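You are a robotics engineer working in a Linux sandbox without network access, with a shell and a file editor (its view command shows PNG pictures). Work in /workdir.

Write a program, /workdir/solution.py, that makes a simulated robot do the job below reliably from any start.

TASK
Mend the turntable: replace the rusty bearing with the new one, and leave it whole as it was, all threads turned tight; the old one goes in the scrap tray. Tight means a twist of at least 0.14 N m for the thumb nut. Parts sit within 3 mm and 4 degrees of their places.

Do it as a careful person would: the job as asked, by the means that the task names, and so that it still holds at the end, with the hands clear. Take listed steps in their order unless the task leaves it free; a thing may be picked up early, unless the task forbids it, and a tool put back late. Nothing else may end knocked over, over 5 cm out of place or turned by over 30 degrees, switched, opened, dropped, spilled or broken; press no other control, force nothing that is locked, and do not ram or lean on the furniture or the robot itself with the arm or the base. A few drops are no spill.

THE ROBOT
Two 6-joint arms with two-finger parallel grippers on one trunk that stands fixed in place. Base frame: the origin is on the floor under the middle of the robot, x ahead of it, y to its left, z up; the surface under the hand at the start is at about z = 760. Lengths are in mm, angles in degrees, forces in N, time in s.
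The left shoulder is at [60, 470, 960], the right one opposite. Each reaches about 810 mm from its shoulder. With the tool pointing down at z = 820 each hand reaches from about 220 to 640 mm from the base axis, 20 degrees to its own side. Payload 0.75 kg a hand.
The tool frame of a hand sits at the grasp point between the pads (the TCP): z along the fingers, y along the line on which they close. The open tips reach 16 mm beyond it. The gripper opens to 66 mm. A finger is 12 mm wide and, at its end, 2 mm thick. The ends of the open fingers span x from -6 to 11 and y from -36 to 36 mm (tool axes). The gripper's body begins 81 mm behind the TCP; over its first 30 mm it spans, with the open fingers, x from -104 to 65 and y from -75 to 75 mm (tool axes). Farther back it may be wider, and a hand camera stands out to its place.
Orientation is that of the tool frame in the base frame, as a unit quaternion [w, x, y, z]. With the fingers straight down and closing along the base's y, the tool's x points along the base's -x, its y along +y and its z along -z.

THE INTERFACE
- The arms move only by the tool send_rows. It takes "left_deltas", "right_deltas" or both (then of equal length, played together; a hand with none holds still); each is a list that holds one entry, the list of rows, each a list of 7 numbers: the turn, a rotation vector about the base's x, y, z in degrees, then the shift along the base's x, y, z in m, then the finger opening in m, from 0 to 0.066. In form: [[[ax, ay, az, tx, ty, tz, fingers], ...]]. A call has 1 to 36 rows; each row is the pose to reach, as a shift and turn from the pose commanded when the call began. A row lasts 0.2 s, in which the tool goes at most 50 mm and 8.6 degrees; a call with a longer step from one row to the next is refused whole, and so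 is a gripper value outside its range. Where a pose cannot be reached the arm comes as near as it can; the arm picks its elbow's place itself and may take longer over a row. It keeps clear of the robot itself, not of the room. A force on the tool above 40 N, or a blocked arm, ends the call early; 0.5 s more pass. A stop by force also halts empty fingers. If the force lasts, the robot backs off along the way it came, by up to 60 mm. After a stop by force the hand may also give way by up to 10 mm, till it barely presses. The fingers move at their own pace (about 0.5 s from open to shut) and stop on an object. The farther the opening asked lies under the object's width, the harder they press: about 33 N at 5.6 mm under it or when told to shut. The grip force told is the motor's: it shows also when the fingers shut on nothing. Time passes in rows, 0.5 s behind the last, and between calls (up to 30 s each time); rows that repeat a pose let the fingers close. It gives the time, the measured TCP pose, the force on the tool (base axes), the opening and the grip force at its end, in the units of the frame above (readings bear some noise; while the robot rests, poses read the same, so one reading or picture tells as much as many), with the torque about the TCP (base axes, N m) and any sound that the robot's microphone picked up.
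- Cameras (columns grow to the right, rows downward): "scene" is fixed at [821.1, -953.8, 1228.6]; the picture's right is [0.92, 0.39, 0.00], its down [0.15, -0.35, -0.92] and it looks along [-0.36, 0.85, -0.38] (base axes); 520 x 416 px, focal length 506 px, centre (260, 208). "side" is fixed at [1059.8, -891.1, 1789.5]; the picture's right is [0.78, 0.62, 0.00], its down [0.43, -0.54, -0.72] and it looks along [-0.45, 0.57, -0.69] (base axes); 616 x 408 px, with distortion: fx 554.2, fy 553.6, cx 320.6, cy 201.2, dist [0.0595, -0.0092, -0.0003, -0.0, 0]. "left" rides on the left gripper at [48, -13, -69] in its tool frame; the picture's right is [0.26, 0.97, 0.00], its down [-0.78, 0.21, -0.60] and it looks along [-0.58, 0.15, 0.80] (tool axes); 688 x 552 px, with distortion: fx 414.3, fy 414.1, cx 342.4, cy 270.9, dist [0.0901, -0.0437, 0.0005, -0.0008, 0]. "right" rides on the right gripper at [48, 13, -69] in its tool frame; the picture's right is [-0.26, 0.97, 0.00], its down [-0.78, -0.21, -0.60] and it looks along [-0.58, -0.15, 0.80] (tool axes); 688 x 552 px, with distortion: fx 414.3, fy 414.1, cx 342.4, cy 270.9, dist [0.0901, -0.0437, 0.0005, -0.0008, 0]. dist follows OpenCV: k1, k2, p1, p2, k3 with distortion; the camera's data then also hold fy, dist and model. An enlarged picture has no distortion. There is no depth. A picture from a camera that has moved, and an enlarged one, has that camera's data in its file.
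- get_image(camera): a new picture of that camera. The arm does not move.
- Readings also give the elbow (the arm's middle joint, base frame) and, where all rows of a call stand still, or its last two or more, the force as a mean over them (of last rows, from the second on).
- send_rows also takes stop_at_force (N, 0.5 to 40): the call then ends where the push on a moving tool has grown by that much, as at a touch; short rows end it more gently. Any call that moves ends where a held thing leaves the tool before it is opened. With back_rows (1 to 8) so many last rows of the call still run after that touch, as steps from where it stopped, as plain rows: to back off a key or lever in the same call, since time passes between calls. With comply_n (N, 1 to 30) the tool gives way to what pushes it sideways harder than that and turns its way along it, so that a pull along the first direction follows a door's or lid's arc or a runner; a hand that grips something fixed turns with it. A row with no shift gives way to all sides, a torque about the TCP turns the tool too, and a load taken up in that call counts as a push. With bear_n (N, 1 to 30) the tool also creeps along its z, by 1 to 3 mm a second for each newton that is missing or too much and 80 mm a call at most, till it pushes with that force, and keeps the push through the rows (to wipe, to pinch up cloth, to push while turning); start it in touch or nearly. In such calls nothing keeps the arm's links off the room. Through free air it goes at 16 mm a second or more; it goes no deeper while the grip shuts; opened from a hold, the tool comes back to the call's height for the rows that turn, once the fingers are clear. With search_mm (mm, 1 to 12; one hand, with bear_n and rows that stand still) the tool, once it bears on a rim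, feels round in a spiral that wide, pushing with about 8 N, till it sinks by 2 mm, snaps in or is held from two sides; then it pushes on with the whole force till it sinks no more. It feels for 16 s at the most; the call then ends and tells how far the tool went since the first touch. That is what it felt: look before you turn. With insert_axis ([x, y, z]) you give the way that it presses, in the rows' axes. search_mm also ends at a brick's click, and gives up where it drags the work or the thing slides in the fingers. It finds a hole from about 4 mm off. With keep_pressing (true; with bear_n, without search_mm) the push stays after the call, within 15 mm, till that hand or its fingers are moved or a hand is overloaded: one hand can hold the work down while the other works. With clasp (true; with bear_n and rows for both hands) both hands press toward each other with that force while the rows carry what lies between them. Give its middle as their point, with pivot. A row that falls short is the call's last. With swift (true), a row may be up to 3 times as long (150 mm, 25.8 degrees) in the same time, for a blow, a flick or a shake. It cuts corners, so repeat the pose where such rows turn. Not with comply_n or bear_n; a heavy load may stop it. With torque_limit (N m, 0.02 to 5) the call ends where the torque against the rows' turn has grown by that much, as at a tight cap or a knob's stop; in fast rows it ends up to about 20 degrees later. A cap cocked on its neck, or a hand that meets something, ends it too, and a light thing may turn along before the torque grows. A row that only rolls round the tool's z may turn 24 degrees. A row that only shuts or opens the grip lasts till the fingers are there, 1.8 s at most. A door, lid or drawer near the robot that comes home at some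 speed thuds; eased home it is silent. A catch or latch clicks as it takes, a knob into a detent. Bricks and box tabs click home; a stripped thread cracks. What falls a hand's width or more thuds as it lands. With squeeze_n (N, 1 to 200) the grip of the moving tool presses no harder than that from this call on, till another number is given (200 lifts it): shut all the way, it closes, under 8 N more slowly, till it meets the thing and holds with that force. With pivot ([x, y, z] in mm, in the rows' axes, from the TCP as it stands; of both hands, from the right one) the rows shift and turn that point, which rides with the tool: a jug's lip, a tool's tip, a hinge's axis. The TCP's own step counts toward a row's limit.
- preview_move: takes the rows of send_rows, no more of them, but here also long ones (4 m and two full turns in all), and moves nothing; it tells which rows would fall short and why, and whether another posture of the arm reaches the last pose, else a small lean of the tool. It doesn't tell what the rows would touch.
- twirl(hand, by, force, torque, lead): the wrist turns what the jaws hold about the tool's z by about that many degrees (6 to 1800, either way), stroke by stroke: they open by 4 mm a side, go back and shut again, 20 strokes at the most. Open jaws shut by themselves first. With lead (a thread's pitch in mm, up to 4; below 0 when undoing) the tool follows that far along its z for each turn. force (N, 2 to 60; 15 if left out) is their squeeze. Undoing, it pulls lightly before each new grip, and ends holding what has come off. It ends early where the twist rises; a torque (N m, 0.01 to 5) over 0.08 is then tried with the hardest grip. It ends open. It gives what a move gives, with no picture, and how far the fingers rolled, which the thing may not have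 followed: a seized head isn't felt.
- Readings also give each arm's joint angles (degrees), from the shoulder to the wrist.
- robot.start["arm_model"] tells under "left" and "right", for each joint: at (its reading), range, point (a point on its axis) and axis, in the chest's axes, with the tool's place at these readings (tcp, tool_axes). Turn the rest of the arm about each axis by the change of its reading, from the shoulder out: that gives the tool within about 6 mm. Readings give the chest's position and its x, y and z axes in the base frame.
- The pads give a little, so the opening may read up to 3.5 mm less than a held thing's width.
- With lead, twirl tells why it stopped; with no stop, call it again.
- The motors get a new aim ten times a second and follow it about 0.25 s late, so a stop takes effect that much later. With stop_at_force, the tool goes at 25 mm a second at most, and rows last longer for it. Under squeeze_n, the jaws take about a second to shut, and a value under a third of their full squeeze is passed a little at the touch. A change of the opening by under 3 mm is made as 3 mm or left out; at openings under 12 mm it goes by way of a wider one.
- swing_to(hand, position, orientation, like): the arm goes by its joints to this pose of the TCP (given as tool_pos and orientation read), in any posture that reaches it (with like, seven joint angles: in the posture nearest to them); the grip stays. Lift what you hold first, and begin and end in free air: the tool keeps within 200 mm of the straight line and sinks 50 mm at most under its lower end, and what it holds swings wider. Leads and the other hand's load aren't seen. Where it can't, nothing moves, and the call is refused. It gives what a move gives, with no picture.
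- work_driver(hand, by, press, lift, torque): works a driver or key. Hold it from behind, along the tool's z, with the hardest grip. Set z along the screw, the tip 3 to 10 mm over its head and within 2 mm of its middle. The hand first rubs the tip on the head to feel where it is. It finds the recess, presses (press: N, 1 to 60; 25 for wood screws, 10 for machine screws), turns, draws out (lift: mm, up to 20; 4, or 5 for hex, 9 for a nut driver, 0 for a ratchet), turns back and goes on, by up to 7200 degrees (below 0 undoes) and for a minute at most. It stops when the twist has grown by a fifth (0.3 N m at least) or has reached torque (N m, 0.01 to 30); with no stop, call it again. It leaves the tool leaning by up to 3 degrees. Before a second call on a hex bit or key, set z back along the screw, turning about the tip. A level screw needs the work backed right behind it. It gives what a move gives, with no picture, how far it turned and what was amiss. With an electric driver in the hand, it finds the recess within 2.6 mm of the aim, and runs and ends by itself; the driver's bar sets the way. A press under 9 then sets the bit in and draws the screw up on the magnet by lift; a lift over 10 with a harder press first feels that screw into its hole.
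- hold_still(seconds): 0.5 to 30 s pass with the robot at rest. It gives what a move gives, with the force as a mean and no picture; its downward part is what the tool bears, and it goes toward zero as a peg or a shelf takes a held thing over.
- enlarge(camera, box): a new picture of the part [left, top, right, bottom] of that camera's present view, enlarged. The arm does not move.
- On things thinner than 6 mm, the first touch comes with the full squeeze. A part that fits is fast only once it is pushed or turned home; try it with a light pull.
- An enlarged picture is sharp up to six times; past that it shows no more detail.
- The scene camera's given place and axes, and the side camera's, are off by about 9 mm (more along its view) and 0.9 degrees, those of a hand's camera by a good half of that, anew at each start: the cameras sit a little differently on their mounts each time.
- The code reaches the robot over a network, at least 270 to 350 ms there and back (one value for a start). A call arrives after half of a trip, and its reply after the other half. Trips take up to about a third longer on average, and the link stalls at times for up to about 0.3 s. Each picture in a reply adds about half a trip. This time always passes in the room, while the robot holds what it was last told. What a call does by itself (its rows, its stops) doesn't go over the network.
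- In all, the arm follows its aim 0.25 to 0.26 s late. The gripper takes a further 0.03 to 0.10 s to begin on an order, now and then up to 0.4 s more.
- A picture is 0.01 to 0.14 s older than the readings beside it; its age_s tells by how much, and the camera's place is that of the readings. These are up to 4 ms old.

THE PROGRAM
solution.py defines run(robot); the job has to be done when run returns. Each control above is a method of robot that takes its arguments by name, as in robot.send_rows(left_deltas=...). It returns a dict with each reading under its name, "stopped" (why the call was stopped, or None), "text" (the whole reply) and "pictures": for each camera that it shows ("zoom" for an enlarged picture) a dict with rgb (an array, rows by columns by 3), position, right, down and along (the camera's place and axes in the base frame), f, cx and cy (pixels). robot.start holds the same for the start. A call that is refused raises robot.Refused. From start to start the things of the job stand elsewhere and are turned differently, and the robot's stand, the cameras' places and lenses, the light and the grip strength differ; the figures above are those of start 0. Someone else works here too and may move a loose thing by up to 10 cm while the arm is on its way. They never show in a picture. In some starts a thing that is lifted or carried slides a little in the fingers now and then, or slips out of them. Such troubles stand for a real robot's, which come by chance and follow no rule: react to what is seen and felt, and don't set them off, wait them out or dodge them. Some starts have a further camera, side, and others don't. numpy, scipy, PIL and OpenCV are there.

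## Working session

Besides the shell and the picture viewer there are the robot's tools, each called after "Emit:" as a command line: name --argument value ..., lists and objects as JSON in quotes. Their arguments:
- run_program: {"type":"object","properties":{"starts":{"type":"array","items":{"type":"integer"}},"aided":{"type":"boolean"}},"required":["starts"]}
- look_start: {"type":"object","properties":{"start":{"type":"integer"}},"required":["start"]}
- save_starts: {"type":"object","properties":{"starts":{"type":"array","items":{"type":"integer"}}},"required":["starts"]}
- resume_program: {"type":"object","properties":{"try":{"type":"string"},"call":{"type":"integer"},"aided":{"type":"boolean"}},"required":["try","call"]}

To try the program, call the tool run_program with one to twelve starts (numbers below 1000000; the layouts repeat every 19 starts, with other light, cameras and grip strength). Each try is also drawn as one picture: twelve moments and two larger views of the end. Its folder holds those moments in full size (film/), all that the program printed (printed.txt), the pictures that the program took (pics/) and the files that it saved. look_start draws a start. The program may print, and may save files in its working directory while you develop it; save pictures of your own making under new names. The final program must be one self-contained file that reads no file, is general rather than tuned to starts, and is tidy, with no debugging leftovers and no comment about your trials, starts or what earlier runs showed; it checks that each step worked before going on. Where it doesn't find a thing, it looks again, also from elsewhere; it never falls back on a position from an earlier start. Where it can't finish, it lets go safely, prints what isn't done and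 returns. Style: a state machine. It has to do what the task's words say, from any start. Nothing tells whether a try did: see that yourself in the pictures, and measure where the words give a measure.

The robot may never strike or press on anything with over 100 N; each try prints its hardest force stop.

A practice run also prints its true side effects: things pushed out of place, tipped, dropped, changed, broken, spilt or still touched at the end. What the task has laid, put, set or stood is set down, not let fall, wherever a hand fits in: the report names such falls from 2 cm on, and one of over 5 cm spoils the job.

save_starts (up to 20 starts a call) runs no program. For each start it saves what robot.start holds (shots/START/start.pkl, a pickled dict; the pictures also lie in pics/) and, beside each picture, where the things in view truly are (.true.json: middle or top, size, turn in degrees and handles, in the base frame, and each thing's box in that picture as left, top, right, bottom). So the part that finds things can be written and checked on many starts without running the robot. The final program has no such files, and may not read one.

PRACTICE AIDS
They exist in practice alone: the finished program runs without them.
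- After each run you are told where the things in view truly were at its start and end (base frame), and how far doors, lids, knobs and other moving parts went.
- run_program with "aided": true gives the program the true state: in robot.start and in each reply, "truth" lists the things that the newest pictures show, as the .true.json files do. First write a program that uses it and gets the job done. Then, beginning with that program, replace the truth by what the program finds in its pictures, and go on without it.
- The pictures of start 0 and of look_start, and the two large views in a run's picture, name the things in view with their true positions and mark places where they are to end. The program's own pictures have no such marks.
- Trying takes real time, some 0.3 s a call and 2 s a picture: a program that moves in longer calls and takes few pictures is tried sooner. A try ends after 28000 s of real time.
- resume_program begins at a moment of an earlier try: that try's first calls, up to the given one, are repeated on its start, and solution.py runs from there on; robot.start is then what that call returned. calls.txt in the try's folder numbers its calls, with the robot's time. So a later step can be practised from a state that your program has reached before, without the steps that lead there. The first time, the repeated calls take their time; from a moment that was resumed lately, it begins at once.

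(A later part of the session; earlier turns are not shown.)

```bash
cd /workdir && ls && wc -l src/*.py && cat src/a_geom.py src/b_view.py
```

```text
an1.py
an10.py
an2.py
an3.py
an4.py
an5.py
an6.py
an7.py
an8.py
an9.py
ba.py
dev.py
devrun.py
e1.py
e10.py
e11.py
e12.py
e13.py
e2.py
e3.py
e4.py
e5.py
e6.py
e7.py
e8.py
e9.py
eh.py
kin.py
lib0.py
mk.sh
mont.py
pics
runs
shots
solution.py
src
start0
tab.py
tmp
  116 src/a_geom.py
  130 src/b_view.py
  280 src/c_arm.py
  185 src/d_parts.py
  711 total
from collections import namedtuple

import cv2
import numpy as np
from scipy.spatial.transform import Rotation

UP = np.array([0.0, 0.0, 1.0])


class Trouble(Exception):
    """A step did not work out."""


# ---------------------------------------------------------------- geometry

def turn(vector):
    """Rotation matrix of a rotation vector in degrees."""
    return cv2.Rodrigues(np.radians(np.asarray(vector, float)))[0]


def turn_vector(matrix):
    return Rotation.from_matrix(matrix).as_rotvec(degrees=True)


def unit(vector):
    return vector / np.linalg.norm(vector, axis=-1, keepdims=True)


def heading(degrees):
    return np.array([np.cos(np.radians(degrees)), np.sin(np.radians(degrees)), 0.0])


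def bearing_of(vector):
    return np.degrees(np.arctan2(vector[1], vector[0]))


def wrapped(degrees):
    return (degrees + 180) % 360 - 180


def angle_between(a, b):
    return np.degrees(np.arccos(np.clip(unit(a) @ unit(b), -1, 1)))


def turn_onto(a, b):
    """The smallest rotation that takes direction a to direction b."""
    axis = np.cross(a, b)
    return turn(axis / max(np.linalg.norm(axis), 1e-12) * angle_between(a, b))


def at_height(point, z):
    return np.array([point[0], point[1], z], float)


def gap(a, b):
    """Horizontal distance of two points."""
    return float(np.hypot(a[0] - b[0], a[1] - b[1]))


def pointing_down(yaw, lean=0.0):
    """Tool axes with the fingers down and the camera looking towards yaw; lean tips the fingers that way."""
    return turn([0, 0, yaw]) @ turn([0, -lean, 0]) @ np.diag([-1.0, 1.0, -1.0])


def lattice(*ranges):
    return np.stack(np.meshgrid(*ranges), -1).reshape(-1, len(ranges))


def line(a, b, count):
    """An outline (points, tangents) along a straight edge."""
    return a + (np.arange(count)[:, None] + 0.5) / count * (b - a), np.tile(unit(b - a), (count, 1))


def arc(radius, z, count, middle=0.0, half=180.0):
    angles = np.radians(middle + half * ((2 * np.arange(count) + 1) / count - 1))
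    x, y = np.cos(angles), np.sin(angles)
    return np.stack([radius * x, radius * y, np.full(count, z)], 1), np.stack([-y, x, 0 * x], 1)


def join(outlines):
    return tuple(map(np.concatenate, zip(*outlines)))


def rectangle(middle, half, spacing):
    """The outline of a level rectangle, with points about so many mm apart."""
    corners = middle + np.array([[-1, -1, 0], [1, -1, 0], [1, 1, 0], [-1, 1, 0]]) * [*half, 0]
    return join([line(a, b, int(np.linalg.norm(b - a) / spacing) + 1) for a, b in zip(corners, np.roll(corners, 1, 0))])


class Pose:
    """A rigid frame: origin p and axes R (columns)."""

    def __init__(self, p, R=np.eye(3)):
        self.p, self.R = np.array(p, float), np.array(R, float)

    def __mul__(self, other):
        return Pose(self.to_outer(other.p), self.R @ other.R)

    def inverse(self):
        return Pose(-self.p @ self.R, self.R.T)

    def to_outer(self, points):
        return points @ self.R.T + self.p

    def to_inner(self, points):
        return (points - self.p) @ self.R

    def shifted(self, offset):
        return Pose(self.p + offset, self.R)

    def towards(self, other, share):
        return Pose(self.p + share * (other.p - self.p), turn(share * turn_vector(other.R @ self.R.T)) @ self.R)

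    @property
    def axis(self):
        return self.R[:, 2]


# ---------------------------------------------------------------- pictures

class View:
    """One picture with its lens. Points are given in the camera's own frame."""

    def __init__(self, picture):
        self.rgb = np.asarray(picture["rgb"], np.float32)
        self.height, self.width = self.rgb.shape[:2]
        self.focal = np.array([picture["f"], picture.get("fy", picture["f"])], float)
        self.centre = np.array([picture["cx"], picture["cy"]], float) - 0.5
        self.dist = np.array(picture.get("dist", np.zeros(5)), float)
        axes = np.array([picture["right"], picture["down"], picture["along"]], float).T
        self.stated = self.pose = Pose(picture["position"], Rotation.from_matrix(axes).as_matrix())
        self.tone = cv2.GaussianBlur(100 * np.log(self.rgb + 25), (0, 0), 0.8)
        self.hidden = np.zeros((self.height, self.width), np.uint8)
        self.fields = {}

    def pixels(self, points):
        xy = np.clip(points[..., :2] / np.maximum(points[..., 2:], 1.0), -3, 3)
        k1, k2, p1, p2, k3 = self.dist
        x, y = xy[..., 0], xy[..., 1]
        r2 = np.minimum(x * x + y * y, 1.5)
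        gain = 1 + r2 * (k1 + r2 * (k2 + r2 * k3))
        bent = np.stack([x * gain + 2 * p1 * x * y + p2 * (r2 + 2 * x * x),
                         y * gain + p1 * (r2 + 2 * y * y) + 2 * p2 * x * y], -1)
        return bent * self.focal + self.centre

    def project(self, points):
        """Pixels of points in the base frame."""
        return self.pixels(self.pose.to_inner(np.asarray(points, float)))

    def on_level(self, pixel, z):
        """The point at height z that is seen at a pixel."""
        lens = np.array([[self.focal[0], 0, self.centre[0]], [0, self.focal[1], self.centre[1]], [0, 0, 1]])
        xy = cv2.undistortPoints(np.array(pixel, float).reshape(1, 1, 2), lens, self.dist).ravel()
        ray = self.pose.R @ np.append(xy, 1)
        return self.pose.p + ray * (z - self.pose.p[2]) / min(ray[2], -1e-3)

    @staticmethod
    def sample(image, pixels, mode=cv2.INTER_LINEAR, outside=0):
        flat = np.asarray(pixels, np.float32).reshape(-1, 2)
        grid = np.pad(flat, ((0, -len(flat) % 1024), (0, 0))).reshape(-1, 1024, 2)
        found = cv2.remap(image, grid, None, mode, borderValue=outside)
        return found.reshape(-1, *image.shape[2:])[:len(flat)].reshape(pixels.shape[:-1] + image.shape[2:])

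    def shows(self, pixels, margin=4):
        inside = np.all((pixels > margin) & (pixels < np.array([self.width, self.height]) - 1 - margin), -1)
        return inside & (self.sample(self.hidden, pixels, cv2.INTER_NEAREST) == 0)

    def hide(self, points, margin=4):
        """Leaves the hull of some points out of all searches."""
        points = points[points[:, 2] > 3]
        if len(points) > 2:
            hull = cv2.convexHull(np.round(self.pixels(points)).astype(np.int32))
            cv2.fillConvexPoly(self.hidden, hull, 1)
            cv2.polylines(self.hidden, [hull], True, 1, 2 * margin)
            self.fields = {}

    def edge_field(self, blur):
        """The direction of edges as a doubled angle, of length 1 on a clear edge."""
        if blur not in self.fields:
            dx = cv2.Sobel(self.tone, cv2.CV_32F, 1, 0, scale=1 / 8)
            dy = cv2.Sobel(self.tone, cv2.CV_32F, 0, 1, scale=1 / 8)
            xx, yy, xy = (dx * dx).sum(2), (dy * dy).sum(2), (dx * dy).sum(2)
            field = np.dstack([xx - yy, 2 * xy]) / (xx + yy + 16)[..., None] * (self.hidden == 0)[..., None]
            self.fields[blur] = cv2.GaussianBlur(field, (0, 0), blur)
        return self.fields[blur]

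    def outline(self, points, tangents):
        pixels = self.pixels(points)
        along = self.pixels(points + 0.1 * tangents) - pixels + 1e-9
        return pixels, unit(np.stack([-along[..., 1], along[..., 0]], -1))

    def agreement(self, points, tangents, blur):
        """How well the picture's edges run along each of many candidate outlines."""
        pixels, normal = self.outline(points, tangents)
        field = self.sample(self.edge_field(blur), pixels)
        nx, ny = normal[..., 0], normal[..., 1]
        return (field[..., 0] * (nx * nx - ny * ny) + field[..., 1] * 2 * nx * ny).mean(-1)

    def edges_near(self, pixels, normal, reach):
        """Offsets along each normal of the three strongest edges, and their strengths."""
        steps = np.arange(-reach - 1.5, reach + 1.51, 0.5)
        line = pixels[:, None] + steps[:, None] * normal[:, None]
        side = np.stack([normal[:, 1], -normal[:, 0]], -1)[:, None]
        profile = sum(self.sample(self.tone, line + k * side) for k in (-3, -1.5, 0, 1.5, 3)) / 5
        level = np.exp(profile / 100)
        slope = np.linalg.norm(level[:, 4:] - level[:, :-4], axis=2) / 2
        left, mid, right = slope[:, :-2], slope[:, 1:-1], slope[:, 2:]
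        offset = steps[3:-3] + 0.25 * (left - right) / np.minimum(left - 2 * mid + right, -1e-6)
        strength = 100 * mid / level[:, 3:-3].mean(2)
        strength *= (mid > left) & (mid >= right) & self.shows(line[:, 3:-3])
        best = np.argsort(-strength, 1)[:, :3]
        return np.take_along_axis(offset, best, 1), np.take_along_axis(strength, best, 1)


Fit = namedtuple("Fit", "x support visible")


def fit_outlines(sights, guess, spread, reaches, prior=None):
    """Fits x so that in each (view, shape) the outline shape(x) -> (points, tangents) lies on edges.

    x is held to the prior within its spread. support is the share of the visible outline that found an edge.
    """
    x = np.array(guess, float)
    prior = x.copy() if prior is None else prior
    stiffness = np.diag(1 / np.square(np.asarray(spread, float)))
    for reach in reaches:
        parts = []
        for view, shape in sights:
            pixels, normal = view.outline(*shape(x))
            slopes = np.stack([((view.pixels(shape(x + step)[0]) - pixels) * normal).sum(1) / 0.01
                               for step in 0.01 * np.eye(len(x))], 1)
            parts.append((slopes, view.shows(pixels), *view.edges_near(pixels, normal, reach)))
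        slopes, visible, offset, strength = map(np.concatenate, zip(*parts))
        trust = strength ** 2 / (strength ** 2 + 16) * (strength > 1.5) * visible[:, None]
        trust *= np.sqrt(strength / (strength[:, :1] + 1e-6))
        change = np.zeros(len(x))
        for scale in np.geomspace(0.6 * reach, max(0.6, 0.2 * reach), 6):
            miss = offset - (slopes @ change)[:, None]
            weight = trust / (1 + (miss / scale) ** 2) ** 2
            pick = np.arange(len(miss)), weight.argmax(1)
            miss, weight = miss[pick], weight[pick]
            change += np.linalg.solve(slopes.T @ (weight[:, None] * slopes) + stiffness,
                                      slopes.T @ (weight * miss) + stiffness @ (prior - x - change))
        x += change
    on_edge = (np.abs(miss) < 1.2) & (trust[pick] > 0.15)
    return Fit(x, on_edge.sum() / max(visible.sum(), 1), visible.mean())
```

```bash
cd /workdir && cat src/c_arm.py
```

```text
# ---------------------------------------------------------------- arms

JOINTS = [0, 1, 3, 4, 5, 6]     # the third reading is no joint
TIP = 16.0                      # the fingertips' reach beyond the TCP
WIDE = 66.0
STIFFNESS = np.array([3.0, 4.0, 2.5, 2.0, 0.8, 0.25])     # of the joints, N m a degree


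def finger_outline(opening):
    """The straight edges of both fingers that the hand's camera sees, in tool axes."""
    front, back = np.array([7.95, opening / 2 - 0.1, TIP]), np.array([-2.15, opening / 2 - 0.1, TIP])
    outer = front + [0, 1.6, 0]
    edges = [(outer, np.array([5.75, 13.4, -30]), 20), (front, back - front, 10), (back, np.array([-10.55, 2.9, -30]), 20)]
    return join([line((start + 0.08 * way) * [1, k, 1], (start + 0.92 * way) * [1, k, 1], count)
                 for k in (-1, 1) for start, way, count in edges])


def finger_hulls(opening):
    blade = np.array([[8, 0, TIP], [-2.2, 0, TIP], [8, 1.6, TIP], [18, 24, -36], [18, 5, -36],
                      [-23, 6, -44], [-23, 27, -44]])
    root = np.array([[18, 5, -34], [26, 5, -40], [28, 5, -50], [26, 28, -40], [28, 30, -50], [18, 26, -34],
                     [-23, 6, -44], [-23, 30, -50], [-28, 7, -62], [15, 7, -62]])
    return [(part + [0, opening / 2, 0]) * [1, k, 1] for k in (-1, 1) for part in (blade, root)]


class Arm:
    """One arm. Poses are true ones: the motors' readings, mended by what the hand's camera has shown.

    A joint only moves once its aim lies beyond its friction, so each aim is sent ahead by that much.
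    """

    def __init__(self, robot, side):
        self.robot, self.side = robot, side
        start, model = robot.start, robot.start["arm_model"][side]
        chest = np.array(start["chest position"])
        self.zero = np.array(model["at"])[JOINTS]
        self.limits = np.array(model["range"])[JOINTS]
        self.axes = unit(np.array(model["axis"])[JOINTS])
        self.points = np.array(model["point"])[JOINTS] + chest
        self.home = Pose(np.array(model["tcp"]) + chest, Rotation.from_matrix(np.array(model["tool_axes"]).T).as_matrix())
        self.shoulder = self.points[1]
        self.outward = np.sign(self.shoulder[1])
        camera = View(start["pictures"][side]).stated
        self.mount = self.stated_mount = Pose([48, -13 * self.outward, -69], self.home.R.T @ camera.R)
        self.camera_bias = camera.p - (self.home * self.mount).p
        self.offsets, self.mark = np.zeros(6), np.zeros(2)
        self.doubt = np.diag(np.square([0.5, 1.0, 1.5, 2.5, 2.5, 4.0, 1000, 1000]))
        self.q = self.zero.copy()
        self.read(start)
        self.aim, self.aim_known = self.q.copy(), False
        self.sag = np.array([0.0, -1.3, -0.45, 0.0, 0.05, 0.0])
        self.friction = np.array([0.16, 1.25, 0.4, 0.17, 0.24, 0.24])
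        self.load, self.load_centre = 0.0, np.zeros(3)
        self.grip = WIDE

    # -- kinematics

    def chain(self, q):
        """The tool's pose at these joint angles, and its change (mm, degrees) per degree of each."""
        link, axes, points = Pose(np.zeros(3)), [], []
        for axis, point, angle in zip(self.axes, self.points, q - self.zero):
            axes.append(link.R @ axis)
            points.append(link.to_outer(point))
            rotation = turn(axis * angle)
            link = link * Pose(point - rotation @ point, rotation)
        tool = link * self.home
        return tool, np.vstack([np.radians(np.cross(axes, tool.p - points)).T, np.transpose(axes)])

    def solve(self, pose, near):
        """Joint angles of a pose in the posture of near, or None."""
        q = np.array(near, float)
        for _ in range(60):
            tool, jacobian = self.chain(q)
            miss = np.append(pose.p - tool.p, turn_vector(pose.R @ tool.R.T))
            if np.abs(miss).max() < 1e-3:
                return q
            step = np.linalg.solve(jacobian.T @ jacobian + 1e-5 * np.eye(6), jacobian.T @ miss)
            q += step * min(1.0, 15 / np.abs(step).max())
            q[2] = max(q[2], 4.0)
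        return None

    @property
    def pose(self):
        return self.chain(self.q + self.offsets)[0]

    # -- readings

    def read(self, reply):
        key = self.side + "_"
        q = np.array(reply[key + "joint angles"])[JOINTS]
        tool, jacobian = self.chain(q)
        rows = np.vstack([jacobian[:3] / 0.2, np.eye(6) / 0.04])
        misses = np.append((np.array(reply[key + "tool_pos"]) - tool.p) / 0.2, np.zeros(6))
        self.q = q + np.linalg.lstsq(rows, misses, rcond=None)[0]
        self.opening = reply[key + "grip_width"]
        self.grip_force = reply[key + "gripper_force"]
        self.moment = np.array(reply[key + "moment"])
        self.reply = reply

    def look(self):
        view = View(self.robot.get_image(camera=self.side)["pictures"][self.side])
        stated_tool = view.stated.shifted(-self.camera_bias) * self.stated_mount.inverse()
        q = self.solve(stated_tool, self.q)
        if q is not None:
            self.q = q
        view.pose = self.pose * self.mount
        view.opening = self.opening
        return view

    def look_past_fingers(self):
        view = self.look()
        for hull in finger_hulls(self.opening):
            view.hide(self.mount.to_inner(hull))
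        return view

    # -- calibration

    def fit_mount(self, views):
        """Finds the camera's true place on the hand from the fingers' outlines."""
        shifts = lattice(np.arange(-15, 15.1, 1.5), np.arange(-15, 15.1, 1.5), np.arange(-15, 15.1, 1.5))
        score = 0
        for view in views:
            points, tangents = finger_outline(view.opening)
            seen = self.stated_mount.to_inner(points[None, ::2] - shifts[:, None])
            score = score + view.agreement(seen, tangents[::2] @ self.stated_mount.R, 4)

        def mount(x):
            return Pose(self.stated_mount.p + x[:3], turn(x[3:]) @ self.stated_mount.R)

        def shape(view):
            points, tangents = finger_outline(view.opening)
            return lambda x: (mount(x).to_inner(points), tangents @ mount(x).R)

        found = fit_outlines([(view, shape(view)) for view in views], np.append(shifts[score.argmax()], np.zeros(3)),
                             [30, 30, 30, 1, 1, 1], (12, 8, 5, 3, 2, 2))
        if found.support > 0.7:
            self.mount = mount(found.x)
        return found.support > 0.7

    def new_mark(self, place, doubt):
        """Tells the calibration where the turntable stands, to within so many mm."""
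        self.mark = np.array(place[:2], float)
        self.doubt[6:], self.doubt[:, 6:] = 0, 0
        self.doubt[6:, 6:] = np.eye(2) * doubt ** 2

    def calibrate(self, view, seen, level):
        """Mends the joints' offsets and the mark, so that a disc that was seen lies flat at its level on the mark."""
        in_camera = view.pose.inverse() * seen

        def miss(x):
            disc = self.chain(self.q + x[:6])[0] * self.mount * in_camera
            return np.append(disc.p - [x[6], x[7], level], np.degrees(disc.axis[:2]))

        self.doubt[:6, :6] += np.eye(6) * 0.1 ** 2
        distance = np.linalg.norm(in_camera.p)
        noise = np.diag(np.square([0.003 * distance] * 3 + [0.1 + 0.001 * distance] * 2))
        x = before = np.append(self.offsets, self.mark)
        for _ in range(3):
            slopes = np.stack([(miss(x + step) - miss(x)) / 0.01 for step in 0.01 * np.eye(8)], 1)
            gain = self.doubt @ slopes.T @ np.linalg.inv(slopes @ self.doubt @ slopes.T + noise)
            x = before - gain @ (miss(x) - slopes @ (x - before))
        self.offsets, self.mark = x[:6], x[6:]
        self.doubt -= gain @ slopes @ self.doubt
        view.pose = self.pose * self.mount
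        return view.pose * in_camera

    # -- motion

    def joints_for(self, pose, near):
        """The motors' readings at a true pose."""
        q = self.solve(pose, near + self.offsets)
        if q is not None:
            q = wrapped(q - self.offsets)
        if q is None or np.any(q < self.limits[:, 0]) or np.any(q > self.limits[:, 1]):
            raise Trouble("the %s arm can't reach %s" % (self.side, np.round(pose.p)))
        return q

    def neutral(self, q):
        """The aim under which no joint pushes either way at q."""
        tool, jacobian = self.chain(q)
        weight = -self.load * UP / 1000
        torques = np.degrees(jacobian[:3].T @ weight) + jacobian[3:].T @ np.cross(tool.R @ self.load_centre, weight)
        return q + self.sag - torques / STIFFNESS

    def ahead(self, goal, q, aim):
        """The aim that drags the joints from q to the goal, and the way in which each of them goes."""
        way = np.sign(goal - q) * (np.abs(goal - q) > 0.04)
        neutral = self.neutral(goal)
        return np.where(way == 0, np.clip(aim, neutral - self.friction, neutral + self.friction),
                        neutral + way * self.friction), way

    def send(self, aims, grips=None, **options):
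        """Plays rows of joint aims and openings. Returns why the robot stopped them, or None."""
        if not self.aim_known:
            self.swing(self.neutral(self.q))
        grips = [self.grip] * len(aims) if grips is None else grips
        for first in range(0, len(aims), 36):
            origin, rows = self.chain(self.aim)[0], []
            for aim, self.grip in zip(aims[first:first + 36], grips[first:]):
                pose = self.chain(aim)[0]
                rows.append([*turn_vector(pose.R @ origin.R.T).tolist(), *((pose.p - origin.p) / 1000).tolist(),
                             self.grip / 1000])
            self.read(self.robot.send_rows(**{self.side + "_deltas": [rows]}, **options))
            self.aim, self.aim_known = aim, not self.reply["stopped"]
            if self.reply["stopped"]:
                self.aim = self.neutral(self.q)
                return self.reply["stopped"]
        return None

    def swing(self, aim):
        """Sets the aim outright: finer than rows, but not in a straight line. For short ways."""
        pose = self.chain(aim)[0]
        x, y, z, w = Rotation.from_matrix(pose.R).as_quat().tolist()
        self.read(self.robot.swing_to(hand=self.side, position=pose.p.tolist(), orientation=[w, x, y, z],
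                                      like=np.insert(aim, 2, 0).tolist()))
        self.aim, self.aim_known = aim, not self.reply["stopped"]
        return self.reply["stopped"]

    def follow(self, poses, **options):
        """Goes through true poses, one a row. Returns why it was stopped, or None."""
        q, aims = self.q, [self.aim if self.aim_known else self.neutral(self.q)]
        for pose in poses:
            goal = self.joints_for(pose, q)
            aim, way = self.ahead(goal, q, aims[-1])
            slack = aim - aims[-1] - (goal - q)
            if len(aims) == 1 and np.abs(slack).max() > 0.7:
                aims.append(aims[0] + 0.8 * slack)
            a, b = self.chain(aims[-1])[0], self.chain(aim)[0]
            count = int(max(np.linalg.norm(b.p - a.p) / 46, np.linalg.norm(turn_vector(b.R @ a.R.T)) / 8)) + 1
            aims += list(np.linspace(aims[-1], aim, count + 1)[1:])
            q = np.where(way == 0, q, goal)
        return self.send(aims[1:], **options)

    def move(self, pose, step=30.0, **options):
        """Goes straight to a pose, step mm a row."""
        origin = self.pose
        count = int(max(np.linalg.norm(pose.p - origin.p) / step,
                        np.linalg.norm(turn_vector(pose.R @ origin.R.T)) / min(7.5, step / 2))) + 1
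        return self.follow([origin.towards(pose, (k + 1) / count) for k in range(count)], **options)

    def hop(self, pose, learn=True):
        """Makes a short, fine move. In free air it learns how far the joints sag and drag."""
        before = self.q
        aim, way = self.ahead(self.joints_for(pose, self.q), self.q, self.aim)
        stopped = self.swing(aim)
        if learn and not stopped:
            lead = aim - self.neutral(self.q)
            surprise = lead - way * self.friction
            dragged = (way != 0) & ((way * (self.q - before) > 0.08) | (way * surprise > 0))
            surprise = np.where(dragged, surprise, lead - np.clip(lead, -self.friction, self.friction))
            self.sag += 0.3 * surprise
            self.friction[1] = np.clip(self.friction[1] + 0.2 * way[1] * surprise[1] * dragged[1], 0.3, 2.5)
        return stopped

    def settle(self, pose, within=0.6, tries=8):
        """Trims in free air till the fingertips are within so many mm of a nearby pose."""
        for _ in range(tries):
            now = self.pose
            miss = (now.p + TIP * now.axis - pose.p - TIP * pose.axis) * [1, 1, 0.45]
            if np.linalg.norm(miss) < within and angle_between(now.axis, pose.axis) < within:
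                return True
            if self.hop(pose):
                raise Trouble("the %s arm ran into something" % self.side)
        return False

    def relax(self):
        """Takes the push off all joints."""
        self.swing(self.neutral(self.q))

    def set_grip(self, opening, rows=2, **options):
        return self.send([self.aim] * rows, [float(np.clip(opening, 0, WIDE))] * rows, **options)

    def roll(self, to, grip, rise=0.0, step=23.0, **options):
        """Sets the fingers, then rolls the wrist to a joint angle while the tool rises by so many mm."""
        goal = self.aim + np.linalg.solve(self.chain(self.aim)[1], np.append(rise * UP, np.zeros(3)))
        goal[5] = to
        aims = list(np.linspace(self.aim, goal, int(abs(to - self.aim[5]) / step) + 2))[grip == self.grip:]
        return self.send(aims, [grip] * len(aims), **options)
```

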